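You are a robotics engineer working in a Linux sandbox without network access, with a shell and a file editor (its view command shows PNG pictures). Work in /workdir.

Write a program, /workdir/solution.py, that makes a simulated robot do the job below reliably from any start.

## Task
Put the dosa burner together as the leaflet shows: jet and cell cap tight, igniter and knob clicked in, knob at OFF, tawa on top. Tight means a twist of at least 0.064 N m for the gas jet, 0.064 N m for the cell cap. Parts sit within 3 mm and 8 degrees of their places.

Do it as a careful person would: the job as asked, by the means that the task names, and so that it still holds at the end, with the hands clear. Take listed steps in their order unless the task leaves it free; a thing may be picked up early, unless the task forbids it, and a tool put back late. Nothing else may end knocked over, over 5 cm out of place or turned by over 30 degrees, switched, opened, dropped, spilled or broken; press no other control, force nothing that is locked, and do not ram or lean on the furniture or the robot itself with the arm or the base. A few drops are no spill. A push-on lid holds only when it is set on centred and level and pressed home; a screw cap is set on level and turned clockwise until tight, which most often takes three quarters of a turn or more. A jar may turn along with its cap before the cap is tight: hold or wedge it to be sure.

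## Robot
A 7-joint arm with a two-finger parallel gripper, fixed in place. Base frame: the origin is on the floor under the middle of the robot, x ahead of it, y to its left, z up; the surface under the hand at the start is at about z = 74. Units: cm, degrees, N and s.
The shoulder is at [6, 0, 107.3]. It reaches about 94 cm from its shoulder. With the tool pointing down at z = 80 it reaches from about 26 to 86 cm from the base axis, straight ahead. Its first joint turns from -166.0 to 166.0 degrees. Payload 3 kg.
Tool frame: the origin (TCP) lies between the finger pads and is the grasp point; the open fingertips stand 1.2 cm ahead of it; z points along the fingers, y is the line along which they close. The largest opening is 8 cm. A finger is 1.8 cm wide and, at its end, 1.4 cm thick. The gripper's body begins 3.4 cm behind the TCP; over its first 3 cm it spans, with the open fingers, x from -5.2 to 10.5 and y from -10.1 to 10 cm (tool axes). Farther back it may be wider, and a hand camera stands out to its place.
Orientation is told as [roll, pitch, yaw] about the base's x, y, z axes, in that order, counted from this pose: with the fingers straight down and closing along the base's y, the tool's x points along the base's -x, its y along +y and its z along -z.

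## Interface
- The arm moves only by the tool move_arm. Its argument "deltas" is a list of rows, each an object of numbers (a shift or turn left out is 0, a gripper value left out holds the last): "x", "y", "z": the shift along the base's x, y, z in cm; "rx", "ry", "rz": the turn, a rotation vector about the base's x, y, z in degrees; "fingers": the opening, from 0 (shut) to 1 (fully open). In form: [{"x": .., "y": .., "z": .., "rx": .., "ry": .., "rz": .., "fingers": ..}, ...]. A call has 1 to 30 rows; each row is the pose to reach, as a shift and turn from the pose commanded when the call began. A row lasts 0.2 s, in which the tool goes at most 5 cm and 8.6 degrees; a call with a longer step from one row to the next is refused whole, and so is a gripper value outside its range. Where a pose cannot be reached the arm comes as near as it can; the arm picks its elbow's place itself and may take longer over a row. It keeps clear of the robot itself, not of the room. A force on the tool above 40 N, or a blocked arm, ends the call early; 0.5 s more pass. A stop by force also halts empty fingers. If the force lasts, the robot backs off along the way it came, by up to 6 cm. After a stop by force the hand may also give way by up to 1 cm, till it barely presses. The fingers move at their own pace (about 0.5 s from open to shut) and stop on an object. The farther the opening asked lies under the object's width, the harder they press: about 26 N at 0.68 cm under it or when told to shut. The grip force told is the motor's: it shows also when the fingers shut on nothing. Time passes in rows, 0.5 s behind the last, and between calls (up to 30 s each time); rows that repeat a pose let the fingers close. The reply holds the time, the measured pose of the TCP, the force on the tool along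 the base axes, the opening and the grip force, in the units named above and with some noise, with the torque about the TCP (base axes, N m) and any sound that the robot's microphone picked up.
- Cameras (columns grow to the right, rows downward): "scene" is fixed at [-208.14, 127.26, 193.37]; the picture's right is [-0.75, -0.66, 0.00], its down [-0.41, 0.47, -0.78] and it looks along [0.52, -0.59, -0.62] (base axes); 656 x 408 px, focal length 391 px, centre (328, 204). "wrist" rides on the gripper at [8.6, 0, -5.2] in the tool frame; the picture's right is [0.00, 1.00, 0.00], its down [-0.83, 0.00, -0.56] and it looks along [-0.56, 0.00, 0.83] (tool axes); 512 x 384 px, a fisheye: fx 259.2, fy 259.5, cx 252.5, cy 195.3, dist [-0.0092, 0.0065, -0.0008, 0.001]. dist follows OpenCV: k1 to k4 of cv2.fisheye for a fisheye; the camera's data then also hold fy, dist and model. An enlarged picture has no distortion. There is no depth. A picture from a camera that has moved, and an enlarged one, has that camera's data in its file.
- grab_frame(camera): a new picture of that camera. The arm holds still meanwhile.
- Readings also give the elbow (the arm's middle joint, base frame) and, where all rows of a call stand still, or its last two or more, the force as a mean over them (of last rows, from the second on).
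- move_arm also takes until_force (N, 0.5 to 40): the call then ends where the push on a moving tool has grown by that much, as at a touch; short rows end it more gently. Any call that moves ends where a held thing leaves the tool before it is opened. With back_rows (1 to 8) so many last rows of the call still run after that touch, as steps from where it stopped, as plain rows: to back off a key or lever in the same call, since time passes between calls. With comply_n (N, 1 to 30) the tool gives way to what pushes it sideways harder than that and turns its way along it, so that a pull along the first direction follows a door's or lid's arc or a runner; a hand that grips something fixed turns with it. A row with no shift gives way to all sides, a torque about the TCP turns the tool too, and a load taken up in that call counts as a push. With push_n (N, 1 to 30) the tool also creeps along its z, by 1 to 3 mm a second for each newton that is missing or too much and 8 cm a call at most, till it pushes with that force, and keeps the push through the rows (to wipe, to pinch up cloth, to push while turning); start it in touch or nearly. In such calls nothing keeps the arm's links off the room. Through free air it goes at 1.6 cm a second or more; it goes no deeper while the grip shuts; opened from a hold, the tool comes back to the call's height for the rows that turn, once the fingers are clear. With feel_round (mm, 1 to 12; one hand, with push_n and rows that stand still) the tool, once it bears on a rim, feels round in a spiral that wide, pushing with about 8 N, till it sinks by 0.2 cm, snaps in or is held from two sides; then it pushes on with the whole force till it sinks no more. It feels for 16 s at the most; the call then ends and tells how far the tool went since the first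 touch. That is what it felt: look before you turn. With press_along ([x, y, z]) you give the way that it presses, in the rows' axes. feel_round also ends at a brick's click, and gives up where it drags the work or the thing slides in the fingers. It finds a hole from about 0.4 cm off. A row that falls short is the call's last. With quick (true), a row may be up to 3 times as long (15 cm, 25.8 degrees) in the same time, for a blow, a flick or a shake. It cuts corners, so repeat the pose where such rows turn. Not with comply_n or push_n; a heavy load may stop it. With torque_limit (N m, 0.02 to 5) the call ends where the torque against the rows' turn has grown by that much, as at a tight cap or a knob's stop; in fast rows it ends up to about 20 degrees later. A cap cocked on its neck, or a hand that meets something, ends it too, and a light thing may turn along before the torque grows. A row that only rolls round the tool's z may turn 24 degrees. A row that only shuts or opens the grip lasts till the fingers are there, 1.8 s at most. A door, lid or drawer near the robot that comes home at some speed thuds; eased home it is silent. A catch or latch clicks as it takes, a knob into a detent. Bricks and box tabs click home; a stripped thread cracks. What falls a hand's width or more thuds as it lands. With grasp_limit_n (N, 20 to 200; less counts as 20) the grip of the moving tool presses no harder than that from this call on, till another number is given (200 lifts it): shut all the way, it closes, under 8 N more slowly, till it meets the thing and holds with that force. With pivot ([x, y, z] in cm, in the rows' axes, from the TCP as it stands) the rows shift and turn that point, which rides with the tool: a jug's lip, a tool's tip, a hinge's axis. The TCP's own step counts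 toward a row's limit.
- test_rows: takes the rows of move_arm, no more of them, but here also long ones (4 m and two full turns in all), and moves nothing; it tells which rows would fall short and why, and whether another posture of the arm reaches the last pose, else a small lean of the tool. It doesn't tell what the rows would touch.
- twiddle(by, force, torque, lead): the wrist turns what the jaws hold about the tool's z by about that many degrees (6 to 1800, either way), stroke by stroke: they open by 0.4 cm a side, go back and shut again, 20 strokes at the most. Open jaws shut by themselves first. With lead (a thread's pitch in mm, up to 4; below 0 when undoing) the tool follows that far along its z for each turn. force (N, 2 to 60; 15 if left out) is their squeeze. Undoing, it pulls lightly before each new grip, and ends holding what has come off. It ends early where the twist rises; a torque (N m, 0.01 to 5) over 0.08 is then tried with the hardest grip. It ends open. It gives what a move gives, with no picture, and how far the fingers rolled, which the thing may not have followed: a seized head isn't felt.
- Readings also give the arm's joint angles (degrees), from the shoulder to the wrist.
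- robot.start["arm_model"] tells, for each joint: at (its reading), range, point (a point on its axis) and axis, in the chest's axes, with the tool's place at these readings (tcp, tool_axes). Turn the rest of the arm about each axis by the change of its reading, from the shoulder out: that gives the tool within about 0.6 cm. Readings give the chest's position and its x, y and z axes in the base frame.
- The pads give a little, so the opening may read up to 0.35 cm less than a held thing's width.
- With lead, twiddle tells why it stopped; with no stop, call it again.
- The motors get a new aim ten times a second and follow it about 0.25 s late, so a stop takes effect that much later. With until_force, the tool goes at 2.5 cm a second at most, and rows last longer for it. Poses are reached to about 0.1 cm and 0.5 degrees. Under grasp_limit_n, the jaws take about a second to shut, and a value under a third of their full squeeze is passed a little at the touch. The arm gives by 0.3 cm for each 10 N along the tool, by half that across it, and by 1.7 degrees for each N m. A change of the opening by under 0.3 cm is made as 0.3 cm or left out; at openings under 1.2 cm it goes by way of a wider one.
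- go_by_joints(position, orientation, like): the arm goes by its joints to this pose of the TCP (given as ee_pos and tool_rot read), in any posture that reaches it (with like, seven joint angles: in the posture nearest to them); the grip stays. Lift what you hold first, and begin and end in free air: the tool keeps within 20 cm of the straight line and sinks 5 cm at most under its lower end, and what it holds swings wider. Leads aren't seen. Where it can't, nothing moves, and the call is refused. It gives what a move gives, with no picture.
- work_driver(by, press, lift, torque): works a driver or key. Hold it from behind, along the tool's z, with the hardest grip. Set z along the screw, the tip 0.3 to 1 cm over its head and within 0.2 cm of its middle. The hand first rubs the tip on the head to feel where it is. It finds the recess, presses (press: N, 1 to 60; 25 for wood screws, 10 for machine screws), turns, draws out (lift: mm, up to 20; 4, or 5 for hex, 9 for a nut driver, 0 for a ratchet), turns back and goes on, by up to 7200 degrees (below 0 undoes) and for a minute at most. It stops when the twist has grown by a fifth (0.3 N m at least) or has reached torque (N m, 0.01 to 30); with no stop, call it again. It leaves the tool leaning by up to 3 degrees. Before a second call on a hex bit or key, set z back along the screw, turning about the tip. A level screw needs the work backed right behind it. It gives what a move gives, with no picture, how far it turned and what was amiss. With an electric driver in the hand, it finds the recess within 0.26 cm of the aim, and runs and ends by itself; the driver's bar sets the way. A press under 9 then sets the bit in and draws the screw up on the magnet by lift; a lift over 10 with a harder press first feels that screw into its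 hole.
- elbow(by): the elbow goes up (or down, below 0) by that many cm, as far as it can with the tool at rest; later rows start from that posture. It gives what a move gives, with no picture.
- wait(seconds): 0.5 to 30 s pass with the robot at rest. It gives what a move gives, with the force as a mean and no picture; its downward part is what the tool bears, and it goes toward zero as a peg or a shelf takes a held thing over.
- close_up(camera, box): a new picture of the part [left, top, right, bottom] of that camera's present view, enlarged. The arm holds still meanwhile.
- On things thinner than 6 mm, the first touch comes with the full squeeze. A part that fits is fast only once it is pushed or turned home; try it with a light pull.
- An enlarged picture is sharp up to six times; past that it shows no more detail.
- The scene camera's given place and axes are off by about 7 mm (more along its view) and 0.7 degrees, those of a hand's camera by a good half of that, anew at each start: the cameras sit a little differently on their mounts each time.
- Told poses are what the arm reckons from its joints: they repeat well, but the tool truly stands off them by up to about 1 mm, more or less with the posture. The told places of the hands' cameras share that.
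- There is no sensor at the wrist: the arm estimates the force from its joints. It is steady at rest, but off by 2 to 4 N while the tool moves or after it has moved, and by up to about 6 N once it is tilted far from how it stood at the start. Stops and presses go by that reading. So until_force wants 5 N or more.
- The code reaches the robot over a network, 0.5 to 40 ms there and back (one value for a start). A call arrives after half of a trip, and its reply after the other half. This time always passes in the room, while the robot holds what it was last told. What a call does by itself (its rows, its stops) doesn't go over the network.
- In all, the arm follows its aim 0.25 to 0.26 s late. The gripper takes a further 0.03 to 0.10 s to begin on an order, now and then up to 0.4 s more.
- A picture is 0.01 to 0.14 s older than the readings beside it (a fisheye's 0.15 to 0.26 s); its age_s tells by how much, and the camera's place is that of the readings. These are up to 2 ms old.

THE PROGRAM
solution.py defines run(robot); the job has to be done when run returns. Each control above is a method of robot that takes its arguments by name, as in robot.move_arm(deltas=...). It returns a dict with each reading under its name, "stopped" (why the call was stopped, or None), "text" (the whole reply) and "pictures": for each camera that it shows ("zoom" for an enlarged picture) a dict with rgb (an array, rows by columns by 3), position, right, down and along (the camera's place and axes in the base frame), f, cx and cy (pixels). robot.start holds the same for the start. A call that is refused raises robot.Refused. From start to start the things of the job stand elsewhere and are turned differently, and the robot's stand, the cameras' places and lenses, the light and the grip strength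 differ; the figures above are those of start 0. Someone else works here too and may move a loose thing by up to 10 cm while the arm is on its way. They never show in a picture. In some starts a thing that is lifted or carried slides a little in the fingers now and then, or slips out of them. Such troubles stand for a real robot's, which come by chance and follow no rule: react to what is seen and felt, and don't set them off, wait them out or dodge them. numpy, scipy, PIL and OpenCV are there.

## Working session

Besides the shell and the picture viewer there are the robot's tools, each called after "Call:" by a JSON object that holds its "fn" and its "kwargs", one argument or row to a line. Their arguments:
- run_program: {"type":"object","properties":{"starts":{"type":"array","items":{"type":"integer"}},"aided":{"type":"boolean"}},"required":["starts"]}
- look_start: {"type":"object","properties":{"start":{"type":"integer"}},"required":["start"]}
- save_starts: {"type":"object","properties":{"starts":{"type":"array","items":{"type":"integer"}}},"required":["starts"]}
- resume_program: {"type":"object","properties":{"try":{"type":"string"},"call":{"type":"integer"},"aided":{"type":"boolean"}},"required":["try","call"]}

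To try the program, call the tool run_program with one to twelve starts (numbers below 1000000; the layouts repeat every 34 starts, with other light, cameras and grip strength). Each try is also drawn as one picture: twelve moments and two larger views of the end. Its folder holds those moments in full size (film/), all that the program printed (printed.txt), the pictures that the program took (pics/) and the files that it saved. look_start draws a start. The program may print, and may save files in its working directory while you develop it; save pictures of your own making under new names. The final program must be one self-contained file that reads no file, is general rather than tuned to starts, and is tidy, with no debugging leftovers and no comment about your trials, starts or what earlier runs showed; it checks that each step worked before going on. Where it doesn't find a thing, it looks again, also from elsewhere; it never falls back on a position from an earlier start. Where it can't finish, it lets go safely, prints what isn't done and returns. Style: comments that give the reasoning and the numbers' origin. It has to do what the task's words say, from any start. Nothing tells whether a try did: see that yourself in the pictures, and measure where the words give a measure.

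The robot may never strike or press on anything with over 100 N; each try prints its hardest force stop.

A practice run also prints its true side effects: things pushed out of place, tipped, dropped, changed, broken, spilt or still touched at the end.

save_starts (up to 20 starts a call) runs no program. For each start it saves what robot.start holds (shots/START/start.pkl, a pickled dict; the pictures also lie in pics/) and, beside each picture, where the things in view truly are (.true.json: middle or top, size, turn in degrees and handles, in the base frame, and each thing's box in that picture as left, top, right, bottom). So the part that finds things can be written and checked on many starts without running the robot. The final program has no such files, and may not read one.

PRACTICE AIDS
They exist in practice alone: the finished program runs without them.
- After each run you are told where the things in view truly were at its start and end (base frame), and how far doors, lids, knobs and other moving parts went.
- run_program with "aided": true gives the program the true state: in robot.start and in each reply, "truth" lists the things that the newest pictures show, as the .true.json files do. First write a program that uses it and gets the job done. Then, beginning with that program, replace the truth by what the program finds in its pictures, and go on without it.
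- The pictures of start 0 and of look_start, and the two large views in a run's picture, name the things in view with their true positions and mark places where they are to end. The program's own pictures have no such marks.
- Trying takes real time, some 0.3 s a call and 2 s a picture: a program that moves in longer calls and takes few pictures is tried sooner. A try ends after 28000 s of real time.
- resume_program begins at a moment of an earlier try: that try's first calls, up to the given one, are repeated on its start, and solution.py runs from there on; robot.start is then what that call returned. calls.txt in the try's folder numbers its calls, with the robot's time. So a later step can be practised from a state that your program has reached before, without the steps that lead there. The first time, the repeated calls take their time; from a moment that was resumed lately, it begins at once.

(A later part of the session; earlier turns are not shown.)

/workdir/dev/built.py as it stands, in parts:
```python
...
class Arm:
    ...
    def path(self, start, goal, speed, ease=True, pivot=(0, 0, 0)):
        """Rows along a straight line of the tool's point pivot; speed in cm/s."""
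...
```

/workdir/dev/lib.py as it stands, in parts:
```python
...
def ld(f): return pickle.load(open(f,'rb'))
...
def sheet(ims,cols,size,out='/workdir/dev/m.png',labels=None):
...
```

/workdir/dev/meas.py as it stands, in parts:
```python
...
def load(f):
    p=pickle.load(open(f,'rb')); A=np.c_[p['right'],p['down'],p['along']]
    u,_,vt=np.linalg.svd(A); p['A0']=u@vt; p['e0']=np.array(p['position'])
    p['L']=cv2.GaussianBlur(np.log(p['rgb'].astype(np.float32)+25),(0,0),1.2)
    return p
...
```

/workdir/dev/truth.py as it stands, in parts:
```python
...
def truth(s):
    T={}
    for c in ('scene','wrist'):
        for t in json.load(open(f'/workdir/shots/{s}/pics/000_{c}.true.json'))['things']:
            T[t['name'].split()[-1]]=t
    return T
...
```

```bash
cd /workdir && cat dev/src/30_vision.py dev/src/50_arm.py dev/src/55_room.py
```

```text
# ---------------------------------------------------------------- fitting shapes to pictures

class View:
    """A wrist picture with its camera. mount is the correction of the told camera place:
    a turn (degrees) and a shift (cm), both in the camera's own axes."""

    def __init__(self, picture, mount, tool=None, width=8.0):
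        self.data, self.rgb, self.tool, self.width = picture, picture["rgb"], tool, width
        u, _, vt = np.linalg.svd(np.column_stack([picture[k] for k in ("right", "down", "along")]))
        self.told = Pose(picture["position"], u @ vt)
        self.fisheye = picture.get("model") == "fisheye"
        self.focal = np.array([picture["f"], picture.get("fy", picture["f"])])
        self.centre = np.array([picture["cx"], picture["cy"]])
        self.remount(mount)
        # On a log scale an edge is as strong in shade as in light; the offset tames dark grain.
        self.log = cv2.GaussianBlur(np.log(self.rgb.astype(np.float32) + 25), (0, 0), 0.7 if self.fisheye else 1.2)

    def remount(self, mount):
        self.camera = self.told @ Pose(mount[3:], from_rotvec(mount[:3]))

    def project(self, points):
        q = (np.asarray(points) - self.camera.p) @ self.camera.R
        if not self.fisheye:
            return self.centre + self.focal * q[..., :2] / np.maximum(q[..., 2:], 0.1)
        return self.centre + self.focal * fisheye_map(q, self.data["dist"])

    def pixels_per_cm(self, point):
        return self.focal[0] / np.linalg.norm(point - self.camera.p)

    def covers(self, uv, margin=2):
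        rows, cols = self.rgb.shape[:2]
        ok = np.all((uv > margin) & (uv < np.array([cols, rows]) - 1 - margin), axis=-1)
        return ok & (np.linalg.norm(uv - self.centre, axis=-1) < FISHEYE_RIM) if self.fisheye else ok

    def behind_hand(self, points):
        """Which points the fingers or the palm hide."""
        if self.tool is None:
            return np.zeros(points.shape[:-1], bool)
        back = self.tool.inv()
        eye = back(self.camera.p)
        ray = back(points) - eye
        hidden = np.zeros(points.shape[:-1], bool)
        for low, high in hand_boxes(self.width):
            a, b = (low - eye) / (ray + 1e-9), (high - eye) / (ray + 1e-9)
            enter, leave = np.minimum(a, b).max(-1), np.maximum(a, b).min(-1)
            hidden |= (enter < leave) & (enter < 1) & (leave > 0)
        return hidden

    def sample(self, image, uv):
        uv = uv.astype(np.float32)
        flat = uv.reshape(-1, uv.shape[-2], 2)
        out = cv2.remap(image, flat[..., 0], flat[..., 1], cv2.INTER_LINEAR, borderMode=cv2.BORDER_REPLICATE)
        return out.reshape(uv.shape[:-1] + image.shape[2:])


FISHEYE_RIM = 270       # px from the centre; the lens darkens beyond


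def fisheye_map(q, k):
    r = np.linalg.norm(q[..., :2], axis=-1, keepdims=True) + 1e-9
    t = np.arctan2(r, q[..., 2:])
    return q[..., :2] / r * t * (1 + k[0] * t ** 2 + k[1] * t ** 4 + k[2] * t ** 6 + k[3] * t ** 8)


def hand_boxes(width):
    """Fingertips, their slanted shanks and the palm as boxes in the tool frame."""
    w, boxes = width / 2, [((-2.2, -10.3, -10.0), (2.2, 10.3, -3.3))]
    for inner, outer, back, front, half in ((0, 1.5, -0.9, 1.2, 1.0), (0.7, 2.1, -1.7, -0.6, 1.1), (1.3, 2.9, -3.4, -1.5, 1.2)):
        boxes.append(((-half, w + inner, back), (half, w + outer, front)))
        boxes.append(((-half, -w - outer, back), (half, -w - inner, front)))
    return [(np.array(low), np.array(high)) for low, high in boxes]


SIGHT_STEPS = np.concatenate([np.arange(0.06, 2, 0.08), np.arange(2, 16, 0.25)])


def seen_edges(view, shape, pose, others=()):
    """Points and tangents (in the shape's frame) of the edges that this view can show."""
    eye = pose.inv()(view.camera.p)
    gap = (2.5 if view.fisheye else 7) / view.pixels_per_cm(pose.p)
    points, tangents = map(np.concatenate, zip(*[e for solid in shape for e in solid.edges(eye, gap)]))
    keep = view.covers(view.project(pose(points))) & ~view.behind_hand(pose(points))
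    keep &= np.abs(np.sum(unit(eye - points) * tangents, axis=1)) < 0.93     # not seen end on
    points, tangents = points[keep], tangents[keep]
    sight = points[:, None] + unit(eye - points)[:, None] * SIGHT_STEPS[:, None]
    hidden = inside(shape, sight).any(1)
    for other, place in others:
        hidden |= inside(other, (place.inv() @ pose)(sight)).any(1)
    return points[~hidden], tangents[~hidden]


def normals_in(view, pose, points, tangents):
    uv = view.project(pose(points))
    along = unit(view.project(pose(points + 0.01 * tangents)) - uv)
    return uv, np.c_[-along[:, 1], along[:, 0]]


EDGE_STEP = 0.06        # a step in log brightness that counts as half an edge


def edge_profiles(view, uv, normal, reach):
    """Edge strength (0 to 1) at every half pixel up to reach to either side of each point."""
    offsets = np.arange(-2 * int(reach) - 4, 2 * int(reach) + 5) / 2
    along = np.c_[normal[:, 1], -normal[:, 0]] * (1 if view.fisheye else 2)
    line = uv[:, None] + normal[:, None] * offsets[:, None]
    colours = sum(view.sample(view.log, line + k * along[:, None]) for k in (-1, 0, 1)) / 3
    step = np.linalg.norm(colours[:, 4:] - colours[:, :-4], axis=-1)
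    return offsets[2:-2], step


def nearest_edges(view, uv, normal, reach):
    """Offset along the normal of the best edge near each point, and that edge's strength."""
    offsets, step = edge_profiles(view, uv, normal, reach)
    left, mid, right = step[:, :-2], step[:, 1:-1], step[:, 2:]
    strength = mid / (mid + EDGE_STEP) * ((mid >= left) & (mid > right))
    best = np.argmax(strength * np.exp(-0.5 * (offsets[1:-1] / reach) ** 2), axis=1)
    pick = np.arange(len(uv)), best
    fine = 0.25 * (left[pick] - right[pick]) / np.minimum(left[pick] - 2 * mid[pick] + right[pick], -1e-9)
    return offsets[1:-1][best] + np.clip(fine, -0.5, 0.5), strength[pick]


def nudged(pose, step, pivot):
    """The pose shifted by step[:3] and turned by step[3:] about its own point pivot."""
    R = from_rotvec(step[3:]) @ pose.R
    return Pose(pose(pivot) + step[:3] - R @ pivot, R)


def adjust(sights, spread, reaches):
    """Least-squares fit of len(spread) unknowns (prior: 0 +- spread) to the pictures' edges.
    sights(x) lists (view, shape, pose, others). reaches: how far (cm) each round looks."""
    spread = np.asarray(spread, float)
    x = np.zeros(len(spread))
    for reach in reaches:
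        matches = []
        for view, shape, pose, others in sights(x * spread):
            points, tangents = seen_edges(view, shape, pose, others)
            if len(points) < 3:
                matches.append(None)
                continue
            uv, normal = normals_in(view, pose, points, tangents)
            px = max(1.5, reach * view.pixels_per_cm(pose(points.mean(0))))
            offset, strength = nearest_edges(view, uv, normal, px)
            matches.append((points, uv + normal * offset[:, None], normal, strength ** 2, px / 2))
        if not any(matches):
            break

        def misfit(y):
            return np.concatenate([np.sum((view.project(pose(m[0])) - m[1]) * m[2], axis=1) / m[4]
                                   for (view, _, pose, _), m in zip(sights(y * spread), matches) if m])

        strength = np.concatenate([m[3] for m in matches if m])
        r = misfit(x)
        J = np.column_stack([(misfit(x + 1e-3 * e) - r) / 1e-3 for e in np.eye(len(x))])
        dx = np.zeros(len(x))
        for _ in range(4):      # reweighting lets stray matches lose their pull
            w = strength / (1 + (r + J @ dx) ** 2) ** 2
            dx = -np.linalg.solve(J.T @ (J * w[:, None]) + np.eye(len(x)), J.T @ (r * w) + x)
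        x = x + dx
    return x * spread


def support(view, shape, pose, others=()):
    """Mean strength of the picture's edges right on the shape's edges, and their number."""
    points, tangents = seen_edges(view, shape, pose, others)
    if len(points) < 8:
        return 0.0, len(points)
    uv, normal = normals_in(view, pose, points, tangents)
    slack = max(1.0, 0.04 * view.pixels_per_cm(pose(points.mean(0))))
    offset, strength = nearest_edges(view, uv, normal, 2 * slack)
    return float(np.mean(strength * np.exp(-0.5 * (offset / slack) ** 2))), len(points)


# ---------------------------------------------------------------- the arm

SHOULDER = np.array([6.0, 0.0, 107.3])
TIP = 1.2                   # the fingertips stand this far ahead of the TCP
FULL_WIDTH = 8.0
# The wrist camera in the tool frame, as the robot's description gives it.
CAMERA = Pose((8.6, 0, -5.2), np.column_stack([(0, 1, 0), (-0.827, 0, -0.562), (-0.562, 0, 0.827)]))


class Trouble(Exception):
    """A step did not go as it should."""


def azimuth(p):
    return bearing(p - SHOULDER)


def tool_pose(p, yaw, pitch=0.0):
    """Fingers down, the camera behind them as seen along yaw; pitch > 0 points them ahead."""
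    return Pose(p, turn("z", yaw) @ turn("y", -pitch) @ TOOL_DOWN)


def lean_and_yaw(pose):
    """Splits a tool pose into its lean off the vertical (rotation vector) and its yaw. The yaw
    is counted so that it never crosses the last joint's stop, 225 degrees left of the arm."""
    z = pose.R[:, 2]
    lean = unit(np.cross(-UP, z)) * angle_between(-UP, z)
    yaw = bearing(-(from_rotvec(lean).T @ pose.R)[:, 0])
    middle = azimuth(pose.p) + 45
    return lean, middle + wrap(yaw - middle)


def stretch(pose):
    """Distance from shoulder to wrist. By the arm model the wrist lies 20.7 behind the TCP and
    8.8 beside the tool's axis, and the elbow is straight at 71.9."""
    d = pose((0, 0, -20.7)) - SHOULDER
    along = d @ pose.R[:, 2]
    return float(np.hypot(along, np.sqrt(d @ d - along ** 2) - 8.8))


def reachable(pose):
    twist = lean_and_yaw(pose)[1] - azimuth(pose.p)     # the last joint allows -119 to 209
    return stretch(pose) < 71.0 and -100 < twist < 190


class Arm:
    """Turns goals in the base frame into calls, and keeps the latest readings."""

    def __init__(self, robot):
        self.robot = robot
        self.mount = np.zeros(6)
        self.read(robot.start)
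        self.aim = self.tool        # the pose last commanded, from which rows count
        self.lens = self.picture().data

    def read(self, reply):
        self.reply = reply
        R = Rotation.from_euler("xyz", reply["tool_rot"], degrees=True).as_matrix() @ TOOL_DOWN
        self.tool = Pose(reply["ee_pos"], R)
        self.width = reply["width"]
        self.force = np.array(reply.get("mean force", reply["contact_force"]), float)
        return reply

    def call(self, name, **arguments):
        """A control that leaves the arm at a pose of its own choosing."""
        reply = self.read(getattr(self.robot, name)(**arguments))
        self.aim = self.tool
        return reply

    def follow(self, poses, width=None, **options):
        """One row for each pose. Returns why the arm stopped early, or None."""
        for first in range(0, len(poses), 20):      # 20 rows stay under half a turn
            batch = poses[first:first + 20]
            rows = [dict(zip(("x", "y", "z", "rx", "ry", "rz"),
                             map(float, np.r_[p.p - self.aim.p, to_rotvec(p.R @ self.aim.R.T)]))) for p in batch]
            if width is not None:
                for row in rows:
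                    row["fingers"] = float(np.clip(width / FULL_WIDTH, 0, 1))
            reply = self.read(self.robot.move_arm(deltas=rows, **options))
            self.aim = batch[-1]
            if reply["stopped"] or "out of reach" in reply["text"]:
                self.aim = self.tool
                return reply["stopped"] or "out of reach"
            if "push_n" in options or "comply_n" in options:
                self.aim = self.tool
        return None

    def path(self, start, goal, speed, ease=True, pivot=(0, 0, 0)):
        """Rows along a straight line of the tool's point pivot; speed in cm/s."""
        (lean0, yaw0), (lean1, yaw1) = lean_and_yaw(start), lean_and_yaw(goal)
        a, b = start(pivot), goal(pivot)
        degrees = abs(yaw1 - yaw0) + np.linalg.norm(lean1 - lean0)
        rows = max(np.linalg.norm(b - a) / (0.2 * speed), degrees / min(7.5, 0.6 * speed), 1)
        n = int(np.ceil(rows * (1.25 if ease else 1)))
        pace = np.minimum(1, np.minimum(np.arange(n) + 0.5, n - 0.5 - np.arange(n)) / (0.2 * n)) if ease else np.ones(n)
        poses = []
        for s in np.cumsum(pace) / pace.sum():
            R = from_rotvec(lean0 + s * (lean1 - lean0)) @ turn("z", yaw0 + s * (yaw1 - yaw0)) @ TOOL_DOWN
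            poses.append(Pose(a + s * (b - a) - R @ pivot, R))
        return poses

    def move(self, *goals, speed=22.0, width=None, pivot=(0, 0, 0)):
        """Through free air, by way of all goals."""
        poses = []
        for goal in goals:
            poses += self.path(poses[-1] if poses else self.aim, goal, speed, pivot=pivot)
        why = self.follow(poses, width)
        if why:
            raise Trouble(f"the arm stopped on its way: {why}")

    def settle(self):
        """Lets the arm come to rest and takes out what is left of its lag."""
        goal = self.aim
        self.wait()
        if np.linalg.norm(self.tool.p - goal.p) > 0.02 or np.linalg.norm(to_rotvec(self.tool.R @ goal.R.T)) > 0.25:
            self.aim = self.tool
            self.follow([goal] * 3)

    def wait(self, seconds=0.5):
        return self.read(self.robot.wait(seconds=seconds))

    def rest(self):
        """A halt in free air. There the arm stands where it is told, so the count starts afresh."""
        self.wait()
        self.aim = self.tool

    def lower(self, distance, force, speed=0.8):
        """Straight down till the push has grown by force. True if it did."""
        return bool(self.follow(self.path(self.aim, self.aim.raised(-distance), speed, ease=False), until_force=force))

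    def grip(self, width, **options):
        self.follow([self.aim] * 3, width, **options)

    def picture(self):
        picture = self.robot.grab_frame(camera="wrist")["pictures"]["wrist"]
        return View(picture, self.mount, self.tool, self.width)

    def close_up(self, points, margin):
        """An enlarged picture that holds these points and margin cm round them."""
        lens = self.lens
        camera = self.tool @ CAMERA @ Pose(self.mount[3:], from_rotvec(self.mount[:3]))
        q = camera.inv()(np.reshape(points, (-1, 3)))
        uv = np.array([lens["cx"], lens["cy"]]) + lens["f"] * fisheye_map(q, lens["dist"])
        pad = (margin * lens["f"] / np.linalg.norm(q, axis=1))[:, None]
        size = np.array(lens["rgb"].shape[1::-1])
        low, high = (uv - pad).min(0), (uv + pad).max(0)
        half = np.clip((high - low).max() / 2, 40, 180)     # 80 px give the sixfold that is still sharp
        middle = np.clip((low + high) / 2, half, size - half)
        box = [int(v) for v in np.r_[middle - half, middle + half]]
        picture = self.robot.close_up(camera="wrist", box=box)["pictures"]["zoom"]
        return View(picture, self.mount, self.tool, self.width)


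# ---------------------------------------------------------------- keeping the hand clear

def cloud(shape, pose):
    """Points along all edges of a shape: what a hand coming from above can meet first."""
    return pose(np.concatenate([p for solid in shape for p, _ in solid.edges(UP * 100, 0.3)]))


def body_cloud(body):
    x, y = np.meshgrid(np.linspace(-SHEET_X, SHEET_X, 25), np.linspace(SHEET_FRONT, SHEET_BACK, 28))
    return np.r_[body(np.c_[x.ravel(), y.ravel(), np.zeros(x.size)]), cloud(BOSS + SOCKET + TUBE + STEM, body)]


def hand_outline(width):
    """The hand as seen from ahead: rectangles (x from, to, y from, to) and how far each reaches
    along z. A finger thickens from 1.4 at its tip to 2.7; then come the palm, the box behind it
    and the camera, all from the robot's description."""
    w = width / 2
    fingers = [(-1.0, 1.0, *sorted((s * w, s * (w + thick))), front)
               for thick, front in ((1.5, TIP), (1.75, 0.9), (2.0, 0.3), (2.3, -0.4), (2.7, -1.2)) for s in (-1, 1)]
    return np.array(fingers + [(-2.2, 2.2, -10.2, 10.2, -3.4), (-3.2, 3.2, -10.2, 10.2, -4.4),
                               (-5.2, 0, -4, 4, -4.4), (0, 10.5, -2.5, 2.5, -4.0)])


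def clearance(tool, width, points):
    """Least distance of the points from the hand, and from its way in along the tool's z."""
    q = tool.inv()(points)
    q = q[(q[:, 2] < TIP + 3) & (np.abs(q[:, 0] - 2.6) < 11) & (np.abs(q[:, 1]) < 13.5)]
    if not len(q):
        return 3.0
    box = hand_outline(width)[:, None]
    gaps = np.stack([np.maximum(box[..., 0] - q[:, 0], q[:, 0] - box[..., 1]),
                     np.maximum(box[..., 2] - q[:, 1], q[:, 1] - box[..., 3]), q[:, 2] - box[..., 4]])
    return float(min(3.0, np.min(np.linalg.norm(np.maximum(gaps, 0), axis=0) + np.minimum(gaps.max(0), 0))))


def best_pose(choices, width, points, enough=1.0):
    """Of (tool pose, cost) pairs the reachable pose with the most room, up to enough cm, less its
    cost. Little twist against the arm is preferred, as the camera was calibrated there."""
    rated = []
    for tool, cost in choices:
        if reachable(tool):
            room = clearance(tool, width, points)
            twist = lean_and_yaw(tool)[1] - azimuth(tool.p)
            rated.append((min(room, enough) + min(room, 0.2) * 3 + 0.05 * room - cost - abs(twist) / 600, room, tool))
    if not rated:
        raise Trouble("it is out of reach")
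    return max(rated, key=lambda r: r[0])[1:]
```

```bash
cd /workdir && cat dev/dbg.py dev/expbase.py dev/lib.py dev/exp12.py dev/mont.py dev/truth.py; ls runs/024_start0; ls shots | head -50
```

```text
# ---- DEV ONLY
import pickle, os
_N=[0]
def show(view,items,name):
    im=cv2.resize(view.rgb[...,::-1],None,fx=1.5,fy=1.5,interpolation=cv2.INTER_CUBIC)
    im=(255*(im/255.)**.8).astype(np.uint8)
    for it in items:
        P,_=seen_edges(view,it[0],it[1],it[2] if len(it)>2 else ())
        for u,v in (view.project(it[1](P))+.5)*1.5-.5: cv2.circle(im,(int(round(u)),int(round(v))),1,(0,255,0),-1)
    _N[0]+=1; cv2.imwrite(f'd{_N[0]:03d}_{name}.jpg',im)
def keep(view,name,**extra):
    pickle.dump(dict(pic=view.data,tool=(view.tool.p,view.tool.R),width=view.width,**extra),open(name+'.pkl','wb'))
def true_pose(t):
    n=t['name'].split()[-1]; z=t['foot_top_z'][0]
    P=level((*t['centre'][:2],z),t['yaw'])
    if n=='tawa': P=P@Pose((-6.6,0,0))
    if n=='body': P=level(P((0,1.42,SHEET_Z-z)),t['yaw'])
    if n=='igniter' and t['tilt']>45: P=level(t['centre'],t['yaw'])@Pose((0,0,0),turn('y',-90))@Pose((0,0,-1.7))
    return P
def truths(reply): return {t['name'].split()[-1]:t for t in reply['truth']}
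def brief(r):
    return ' | '.join(l for l in r['text'].split('\n') if not l.startswith(('chest','elbow','joints allow','joint angles')))
np.set_printoptions(suppress=True,precision=3,linewidth=200)
class Logged:
    def __init__(s,r): s.r=r; s.start=r.start; s.Refused=r.Refused; s.f=open('log.txt','w'); s.n=0
    def __getattr__(s,name):
        def f(**k):
            r=getattr(s.r,name)(**k); s.n+=1
            d=k.get('deltas'); a={a:b for a,b in k.items() if a!='deltas'}
            last=d and {a:round(b,2) for a,b in d[-1].items() if abs(b)>.004 or a=='fingers'}
            print(s.n,name,len(d) if d else '',last or '',a or '','=>',brief(r) if name not in('grab_frame','close_up') else '',r.get('joint angles',''),file=s.f,flush=True)
            return r
        return f
BODY=BOSS+SOCKET+TUBE+STEM
E_=1e-4
def calib(arm,B0):
    views=[]
    for dy,pitch,h in ((-70,0,13),(0,-25,24),(0,0,13),(70,0,13),(140,0,13)):
        T=tool_pose(np.zeros(3),B0.yaw+90+dy,pitch); cam=T@CAMERA
        c=B0((0,-6,0)); ax=unit(cam.R@[0,-.12,1])
        arm.move(T.moved(c-ax*(h+7)/-ax[2]-cam.p)); arm.wait()
        v=arm.close_up(B0([(0,4.25,0),(*TUBE_XY,0),(*STEM_XY,0)]),2); views.append(v)
    def sights(x):
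        for v in views: v.remount(x[4:])
        return [(v,BODY,level(B0.p+x[:3],B0.yaw+x[3]),()) for v in views]
    x=adjust(sights,[1,1,.003,2,.5,.5,.5,.5,.5,.9],[1,.8,.6,.4,.3,.2,.15,.1,.07,.05,.05])
    arm.mount=x[4:]; print('calib',x,[round(support(*s)[0],2) for s in sights(x)])
    return level(B0.p+x[:3],B0.yaw+x[3])
def fit(view,shape,pose,spread,reaches,others=(),pivot=np.zeros(3)):
    x=adjust(lambda x:[(view,shape,nudged(pose,x,pivot),others)],spread,reaches)
    P=nudged(pose,x,pivot); return P,x,round(support(view,shape,P,others)[0],2)
def save(arm,B,W): pickle.dump((arm.mount,B.p,B.R,{k:(v.p,v.R) for k,v in W.items()}),open('state.pkl','wb')); print('STATE',repr((arm.mount.tolist(),B.p.tolist(),B.yaw,{k:(v.p.round(3).tolist(),to_rotvec(v.R).round(2).tolist()) for k,v in W.items()})))
def restore(arm,s):
    arm.mount=np.array(s[0]); return level(s[1],s[2]),{k:Pose(p,from_rotvec(r)) for k,(p,r) in s[3].items()}
def obst(B,W,without): return np.concatenate([body_cloud(B)]+[cloud(SHAPES[k],p) for k,p in W.items() if k!=without])
def travel(arm,goal,z=96,**k):
    a=arm.aim
    arm.move(a.raised(max(0,z-a.p[2])),goal.raised(max(0,z-goal.p[2])),goal,**k)
def say(tag,arm): print(tag,brief(arm.reply))
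def pick(arm,B,W,name,gen,opening,hover=10,yawfree=False):
    room,G=best_pose(gen(W[name]),opening,obst(B,W,name)); print(name,'room',room,'yaw',lean_and_yaw(G))
    rel=W[name].inv()@G
    travel(arm,G.raised(hover),width=opening); arm.rest()
    v=arm.close_up(cloud(SHAPES[name],W[name]),1)
    P,x,s=fit(v,SHAPES[name],W[name],[.5,.5,E_,E_,E_,5 if yawfree else E_],[.4,.3,.2,.1,.05,.05]); print(name,'fit',x,s); show(v,[(SHAPES[name],P)],name)
    W[name]=P; G=P@rel
    arm.move(G.raised(1.5),speed=12); arm.move(G,speed=3); arm.settle(); say('at',arm)
    H=arm.tool.inv()@P
    arm.grip(0); say('grip',arm); arm.wait()
    return H
def inhand(arm,name,H,spread=(.1,.1,.1,1,1,1)):
    P=arm.tool@H
    v=arm.close_up(cloud(SHAPES[name],P),1); keep(v,f'in_{name}_{_N[0]}',H=(H.p,H.R),mount=arm.mount)
    P2,x,s=fit(v,SHAPES[name],P,spread,[.2,.1,.05,.03,.03],pivot=H.inv().p); print('inhand',name,x,s,(arm.tool.inv()@P2).p-H.p); show(v,[(SHAPES[name],P2)],'in_'+name)
    return arm.tool.inv()@P2
def round_grasps(tips): return lambda P:[(tool_pose(P.p+UP*(tips+TIP),y),0) for y in range(0,360,6)]
def upright_at(B,xy,z,H,yaw):
    T=tool_pose(np.zeros(3),yaw); return T.moved(B((*xy,z))-T(H.p))
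def tr(arm,B):
    for k,t in truths(arm.robot.grab_frame(camera='wrist')).items():
        if k not in('board','leaflet'): print('   T',k,B.inv()(np.r_[t['centre'][:2],t['foot_top_z'][0]]),wrap(t['yaw']-B.yaw),t['tilt'],t['foot_top_z'])
def refit_body(arm,B,shape,others=()):
    travel(arm,tool_pose(B((0,-3,15)),B.yaw+90)); arm.wait()
    v=arm.close_up(B([(0,4.25,0),(*TUBE_XY,0),(*STEM_XY,0)]),2)
    P,x,s=fit(v,shape,B,[.3,.3,E_,E_,E_,1],[.3,.2,.1,.07,.05],others); print('body',x,s); return P
def target(arm,B,shape,at,others=()):
    v=arm.close_up(B((*at,1)),3)
    P,x,s=fit(v,shape,B,[.2,.2,E_,E_,E_,E_],[.2,.1,.07,.05,.03],others); print('target',x,s); show(v,[(shape,P,others)],'target'); return P
import glob,pickle,sys,types
_src=''.join(open(f).read() for f in sorted(glob.glob('/workdir/dev/src/*.py')))
open('/workdir/dev/built.py','w').write(_src)
from built import *
np.set_printoptions(suppress=True,linewidth=170,precision=3)
def ld(f): return pickle.load(open(f,'rb'))
def overlay(view,items,sc=2,gamma=.75):
    im=cv2.resize(view.rgb[...,::-1],None,fx=sc,fy=sc,interpolation=cv2.INTER_CUBIC)
    im=(255*(im/255.)**gamma).astype(np.uint8)
    for it in items:
        shape,pose=it[:2]
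        P,_=seen_edges(view,shape,pose,it[2] if len(it)>2 else ())
        for u,v in (view.project(pose(P))+.5)*sc-.5: cv2.circle(im,(int(round(u)),int(round(v))),1,(0,255,0),-1)
    return im
def sheet(ims,cols,size,out='/workdir/dev/m.png',labels=None):
    L=[]
    for k,i in enumerate(ims):
        i=cv2.resize(i,(size,int(size*i.shape[0]/i.shape[1])),interpolation=cv2.INTER_AREA)
        if labels: cv2.putText(i,str(labels[k]),(3,13),0,.45,(0,255,255),1)
        L.append(i)
    h=max(i.shape[0] for i in L); L=[np.pad(i,((0,h-i.shape[0]),(0,0),(0,0))) for i in L]
    while len(L)%cols: L.append(np.zeros_like(L[0]))
    cv2.imwrite(out,np.vstack([np.hstack(L[i:i+cols]) for i in range(0,len(L),cols)]))
def run(robot):
    arm=Arm(robot)
    def shot(tag):
        arm.rest(); r=robot.grab_frame(camera='wrist'); v=View(r['pictures']['wrist'],arm.mount,arm.tool,arm.width)
        keep(v,tag,truth=r['truth']); return truths(r)
    a=azimuth(arm.tool.p); T=truths(robot.start)
    def lookout(a): return tool_pose(np.r_[SHOULDER[:2]+42*turn('z',a)[:2,0],115],a)
    arm.move(lookout(a)); T.update(shot('look0'))
    if 'body' not in T: arm.move(lookout(30)); T.update(shot('look1'))
    B=true_pose(T['body'])
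    for k,(x,y) in enumerate(((30,-9),(30,9),(0,-6),(-30,-9),(-30,9))):
        q=B((x,y,0)); a=azimuth(q); r=min(72,np.hypot(q[0]-6,q[1]))
        arm.move(tool_pose(np.r_[SHOULDER[:2]+r*turn('z',a)[:2,0],100],a)); T.update(shot(f'over{k}'))
    pickle.dump(T,open('truth.pkl','wb'))
import sys,cv2,numpy as np
# mont.py out cols size rot files...
out,cols,size,rot=sys.argv[1],int(sys.argv[2]),int(sys.argv[3]),int(sys.argv[4])
L=[]
for f in sys.argv[5:]:
    im=cv2.imread(f)
    if im is None: print('missing',f); continue
    if rot: im=im[::-1,::-1]
    im=cv2.resize(im,(size,int(size*im.shape[0]/im.shape[1])),interpolation=cv2.INTER_AREA if size<im.shape[1] else cv2.INTER_CUBIC)
    cv2.putText(im,f.split('/')[-1][:-4][:28],(3,12),0,0.42,(0,255,255),1)
    L.append(im)
h=max(i.shape[0] for i in L); L=[np.pad(i,((0,h-i.shape[0]),(0,0),(0,0))) for i in L]
while len(L)%cols: L.append(np.zeros_like(L[0]))
cv2.imwrite(out,np.vstack([np.hstack(L[i:i+cols]) for i in range(0,len(L),cols)]))
import json,numpy as np
def truth(s):
    T={}
    for c in ('scene','wrist'):
        for t in json.load(open(f'/workdir/shots/{s}/pics/000_{c}.true.json'))['things']:
            T[t['name'].split()[-1]]=t
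    return T
if __name__=='__main__':
    R={}
    for s in range(34):
        for k,t in truth(s).items(): R.setdefault(k,[]).append((round(float(np.hypot(t['centre'][0]-6,t['centre'][1]))),s))
    for k,v in R.items(): v.sort(); print(k,v[:2],v[-6:])
calls.txt
film.png
look0.pkl
over0.pkl
over1.pkl
over2.pkl
over3.pkl
over4.pkl
printed.txt
solution.py
truth.pkl
0
1
10
11
12
13
14
15
16
17
18
19
2
20
21
22
23
24
25
26
27
28
29
3
30
31
32
33
34
35
4
40
5
6
67
68
69
7
8
9
```

View /workdir/start0/pics/000_scene.png

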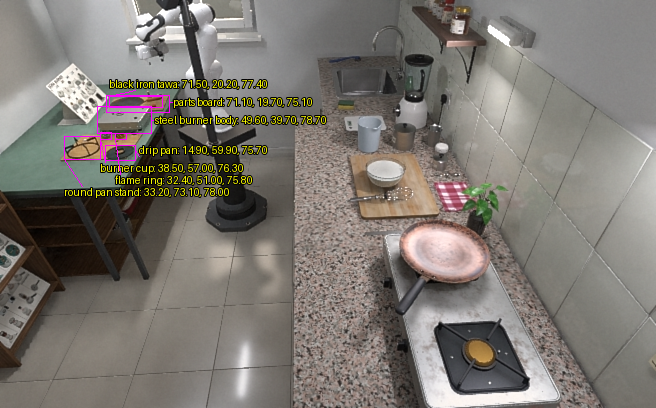

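View /workdir/start0/pics/000_wrist.png

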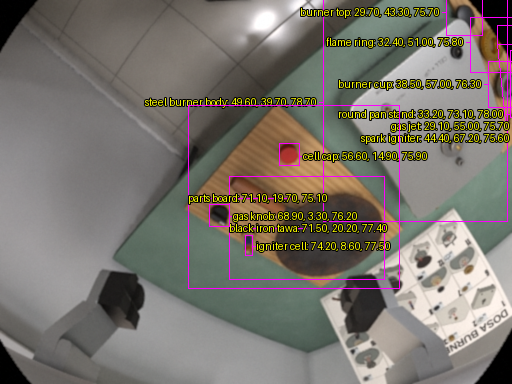

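```bash
cd /workdir && cat > dev/t9.py <<'E'
import sys; sys.path.insert(0,'/workdir/dev')
from lib import *
ims=[];L=[]
for s in map(int,sys.argv[1:]):
    d=glob.glob(f'runs/02*_start{s}')[-1]
    for k in ['look0']+[f'over{i}' for i in range(5)]:
        p=ld(f'{d}/{k}.pkl'); ims.append(p['pic']['rgb'][...,::-1]); L.append(f'{s} {k}')
sheet(ims,3,512,labels=L)
E
python3 dev/t9.py 0 4; python3 - <<'E'
import pickle
T=pickle.load(open('/workdir/runs/024_start4/truth.pkl','rb'))
for k,t in T.items(): print(k,t)
E
```

```text
body {'name': 'steel burner body', 'centre': [37.4, 42.6, 78.7], 'size': [24.0, 29.2, 9.5], 'yaw': -48.0, 'tilt': 0, 'foot_top_z': [74.0, 83.5]}
pan {'name': 'drip pan', 'centre': [5.9, 62.8, 75.7], 'size': [15.6, 15.6, 1.4], 'yaw': -44.0, 'tilt': 0, 'foot_top_z': [75.0, 76.4]}
cup {'name': 'burner cup', 'centre': [25.6, 60.3, 76.3], 'size': [5.8, 5.8, 2.6], 'yaw': -44.0, 'tilt': 0, 'foot_top_z': [75.0, 77.6]}
ring {'name': 'flame ring', 'centre': [19.7, 54.1, 75.8], 'size': [5.9, 5.9, 1.7], 'yaw': -44.0, 'tilt': 0, 'foot_top_z': [75.0, 76.7]}
top {'name': 'burner top', 'centre': [12.1, 50.9, 75.7], 'size': [4.2, 4.2, 1.5], 'yaw': -107.0, 'tilt': 0, 'foot_top_z': [75.0, 76.5]}
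stand {'name': 'round pan stand', 'centre': [19.7, 76.1, 78.0], 'size': [17.6, 17.6, 6.0], 'yaw': -44.0, 'tilt': 0, 'foot_top_z': [75.0, 81.0]}
tawa {'name': 'black iron tawa', 'centre': [62.9, 24.0, 77.4], 'size': [36.2, 23.0, 4.8], 'yaw': -139.0, 'tilt': 0, 'foot_top_z': [75.0, 79.8], 'handles': [[53.1, 15.6, 77.9]]}
jet {'name': 'gas jet', 'centre': [20.4, 62.1, 75.7], 'size': [1.6, 1.5, 1.4], 'yaw': -44.0, 'tilt': 0, 'foot_top_z': [75.0, 76.4]}
igniter {'name': 'spark igniter', 'centre': [29.2, 68.5, 75.6], 'size': [1.2, 1.2, 3.4], 'yaw': -109.0, 'tilt': 90, 'foot_top_z': [75.0, 76.2]}
cap {'name': 'cell cap', 'centre': [47.3, 21.2, 75.9], 'size': [2.9, 2.8, 1.8], 'yaw': -49.0, 'tilt': 0, 'foot_top_z': [75.0, 76.8]}
board {'name': 'parts board', 'centre': [17.0, 66.0, 75.1], 'size': [29.0, 37.0, 2.2], 'yaw': -44.0, 'tilt': 0, 'foot_top_z': [74.0, 76.2]}
cell {'name': 'igniter cell', 'centre': [63.7, 12.2, 77.5], 'size': [1.4, 1.4, 5.0], 'yaw': -49.0, 'tilt': 0, 'foot_top_z': [75.0, 80.0]}
knob {'name': 'gas knob', 'centre': [57.5, 7.9, 76.2], 'size': [3.6, 3.4, 2.5], 'yaw': -49.0, 'tilt': 0, 'foot_top_z': [75.0, 77.5]}
leaflet {'name': 'dosa burner leaflet', 'centre': [79.7, 55.1, 87.3], 'size': [42.0, 19.3, 26.5], 'yaw': -41.0, 'tilt': 0, 'foot_top_z': [74.0, 100.5]}
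wall {'name': 'dosa box inner wall', 'centre': [44.8, 49.0, 60.1], 'handles': [[43.7, 47.9, 60.1]], 'moves': 'turns', 'axis': [-0.71, 0.71, 0.0], 'pivot': [46.5, 50.7, 60.1], 'now': -0.0, 'shut_open': [90.0, 0.0]}Traceback (most recent call last):
  File "/workdir/dev/t9.py", line 7, in <module>
    p=ld(f'{d}/{k}.pkl'); ims.append(p['pic']['rgb'][...,::-1]); L.append(f'{s} {k}')
  File "/workdir/dev/lib.py", line 6, in ld
    def ld(f): return pickle.load(open(f,'rb'))
                                  ~~~~^^^^^^^^
FileNotFoundError: [Errno 2] No such file or directory: 'runs/022_start0/look0.pkl'
```

View /workdir/dev/m.png

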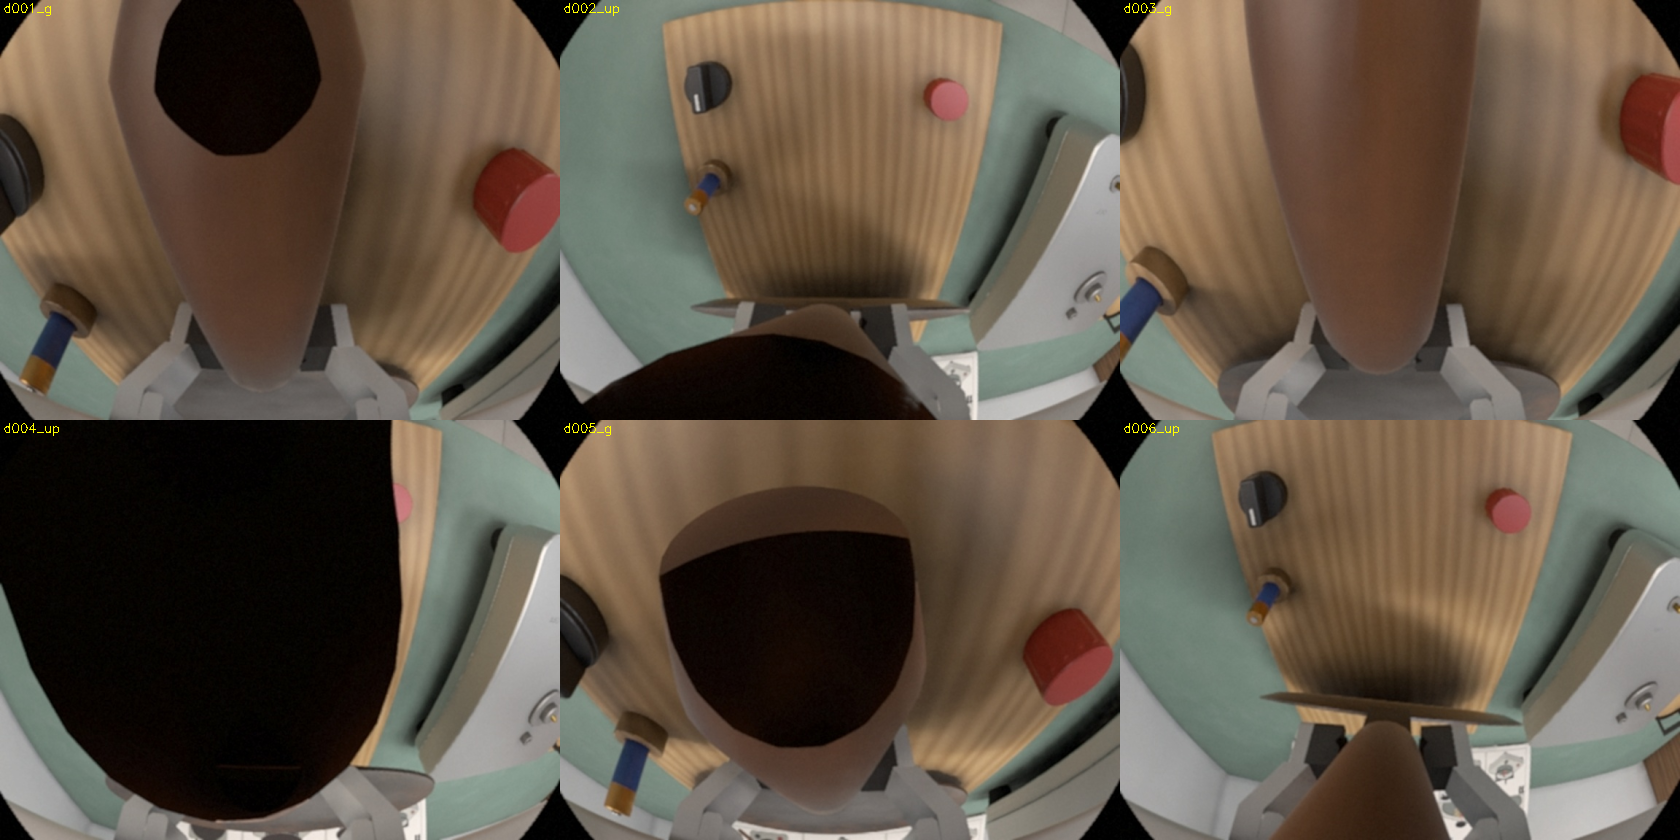

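```bash
cd /workdir && sed -i "s#runs/02\*_start{s}#runs/*_start{s}/over0.pkl#; s#')\[-1\]#')[-1][:-10]#" dev/t9.py && python3 dev/t9.py 0 4; cat dev/t9.py; python3 - <<'E'
import pickle,numpy as np
for s in range(12):
    T=pickle.load(open(f'/workdir/runs/024_start{s}/truth.pkl','rb'))
    b=T['body']; a=np.radians(b['yaw']); R=np.array([[np.cos(a),-np.sin(a)],[np.sin(a),np.cos(a)]])
    o=np.array(b['centre'][:2])+R@[0,1.42]
    print(s,' '.join(f"{k}({(R.T@(np.array(t['centre'][:2])-o))[0]:.0f},{(R.T@(np.array(t['centre'][:2])-o))[1]:.0f};{(t.get('yaw',0)-b['yaw']+180)%360-180:.0f})" for k,t in sorted(T.items()) if k not in('body','wall','leaflet')))
E
```

```text
import sys; sys.path.insert(0,'/workdir/dev')
from lib import *
ims=[];L=[]
for s in map(int,sys.argv[1:]):
    d=glob.glob(f'runs/*_start{s}/over0.pkl')[-1][:-10]
    for k in ['look0']+[f'over{i}' for i in range(5)]:
        p=ld(f'{d}/{k}.pkl'); ims.append(p['pic']['rgb'][...,::-1]); L.append(f'{s} {k}')
sheet(ims,3,512,labels=L)
0 board(-30,1;-1) cap(22,-14;5) cell(39,-6;5) cup(-20,3;-1) igniter(-23,14;110) jet(-25,-5;4) knob(39,-14;5) pan(-39,-12;-86) ring(-20,-6;-1) stand(-35,11;-1) tawa(29,0;-85) top(-17,-13;88)
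1 board(-30,-0;-2) cap(19,-13;-4) cell(37,-8;-4) cup(-18,4;-135) igniter(-21,14;166) jet(-25,-8;161) knob(36,-15;-4) pan(-40,-12;-156) ring(-20,-8;-2) stand(-34,9;-2) tawa(28,-0;-94) top(-23,-17;43)
2 board(-32,1;-9) cap(19,-10;1) cell(36,-3;1) cup(-21,1;-9) igniter(-22,11;127) jet(-27,-0;-9) knob(36,-10;1) pan(-39,-8;-9) ring(-24,-6;-179) stand(-35,11;-9) tawa(27,4;-89) top(-24,-15;-9)
3 board(-31,0;2) cap(19,-10;0) cell(37,-4;0) cup(-21,2;2) igniter(-22,10;145) jet(-26,-0;2) knob(36,-11;0) pan(-36,-10;2) ring(-24,-7;-75) stand(-36,9;2) tawa(27,3;-90) top(-23,-15;-21)
4 board(-31,-1;4) cap(23,-8;-1) cell(40,-2;-1) cup(-21,2;4) igniter(-25,10;-61) jet(-26,-1;4) knob(39,-10;-1) pan(-36,-11;4) ring(-20,-7;4) stand(-37,8;4) tawa(31,5;-91) top(-23,-15;-59)
5 board(-30,5;-3) cap(19,-9;-4) cell(37,-4;-4) cup(-19,6;-3) igniter(-22,16;94) jet(-27,1;134) knob(35,-11;-4) pan(-38,-6;5) ring(-20,-2;-3) stand(-34,15;-3) tawa(28,4;-94) top(-18,-14;23)
6 board(-31,1;0) cap(21,-16;-2) cell(38,-11;-2) cup(-21,2;0) igniter(-24,14;-75) jet(-26,0;0) knob(37,-18;-2) pan(-38,-11;-18) ring(-21,-6;0) stand(-36,10;0) tawa(29,-3;-92) top(-20,-16;-9)
7 board(-31,2;2) cap(21,-10;6) cell(38,-2;6) cup(-21,4;2) igniter(-24,16;-146) jet(-26,1;2) knob(38,-10;6) pan(-40,-12;156) ring(-21,-5;2) stand(-36,11;2) tawa(28,4;-84) top(-18,-16;-83)
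8 board(-29,-1;2) cap(22,-14;1) cell(39,-7;1) cup(-19,1;2) igniter(-16,11;-64) jet(-24,-1;2) knob(38,-15;1) pan(-37,-14;-67) ring(-20,-11;112) stand(-34,8;2) tawa(29,-1;-89) top(-20,-19;-132)
9 board(-29,-1;1) cap(20,-12;-1) cell(37,-6;-1) cup(-19,2;-128) igniter(-15,12;-90) jet(-25,-7;171) knob(36,-13;-1) pan(-35,-11;1) ring(-19,-8;1) stand(-35,8;1) tawa(28,1;-91) top(-16,-17;166)
10 board(-31,-0;-5) cap(19,-11;-6) cell(37,-7;-6) cup(-21,1;-5) igniter(-21,14;140) jet(-27,-5;169) knob(35,-14;-6) pan(-40,-9;-103) ring(-22,-8;-5) stand(-35,10;-5) tawa(28,2;-96) top(-26,-16;-99)
11 board(-29,-3;2) cap(19,-11;1) cell(37,-4;1) cup(-19,-1;2) igniter(-20,9;2) jet(-24,-3;2) knob(36,-11;1) pan(-34,-15;6) ring(-19,-9;2) stand(-35,6;2) tawa(27,3;-89) top(-18,-17;2)
```

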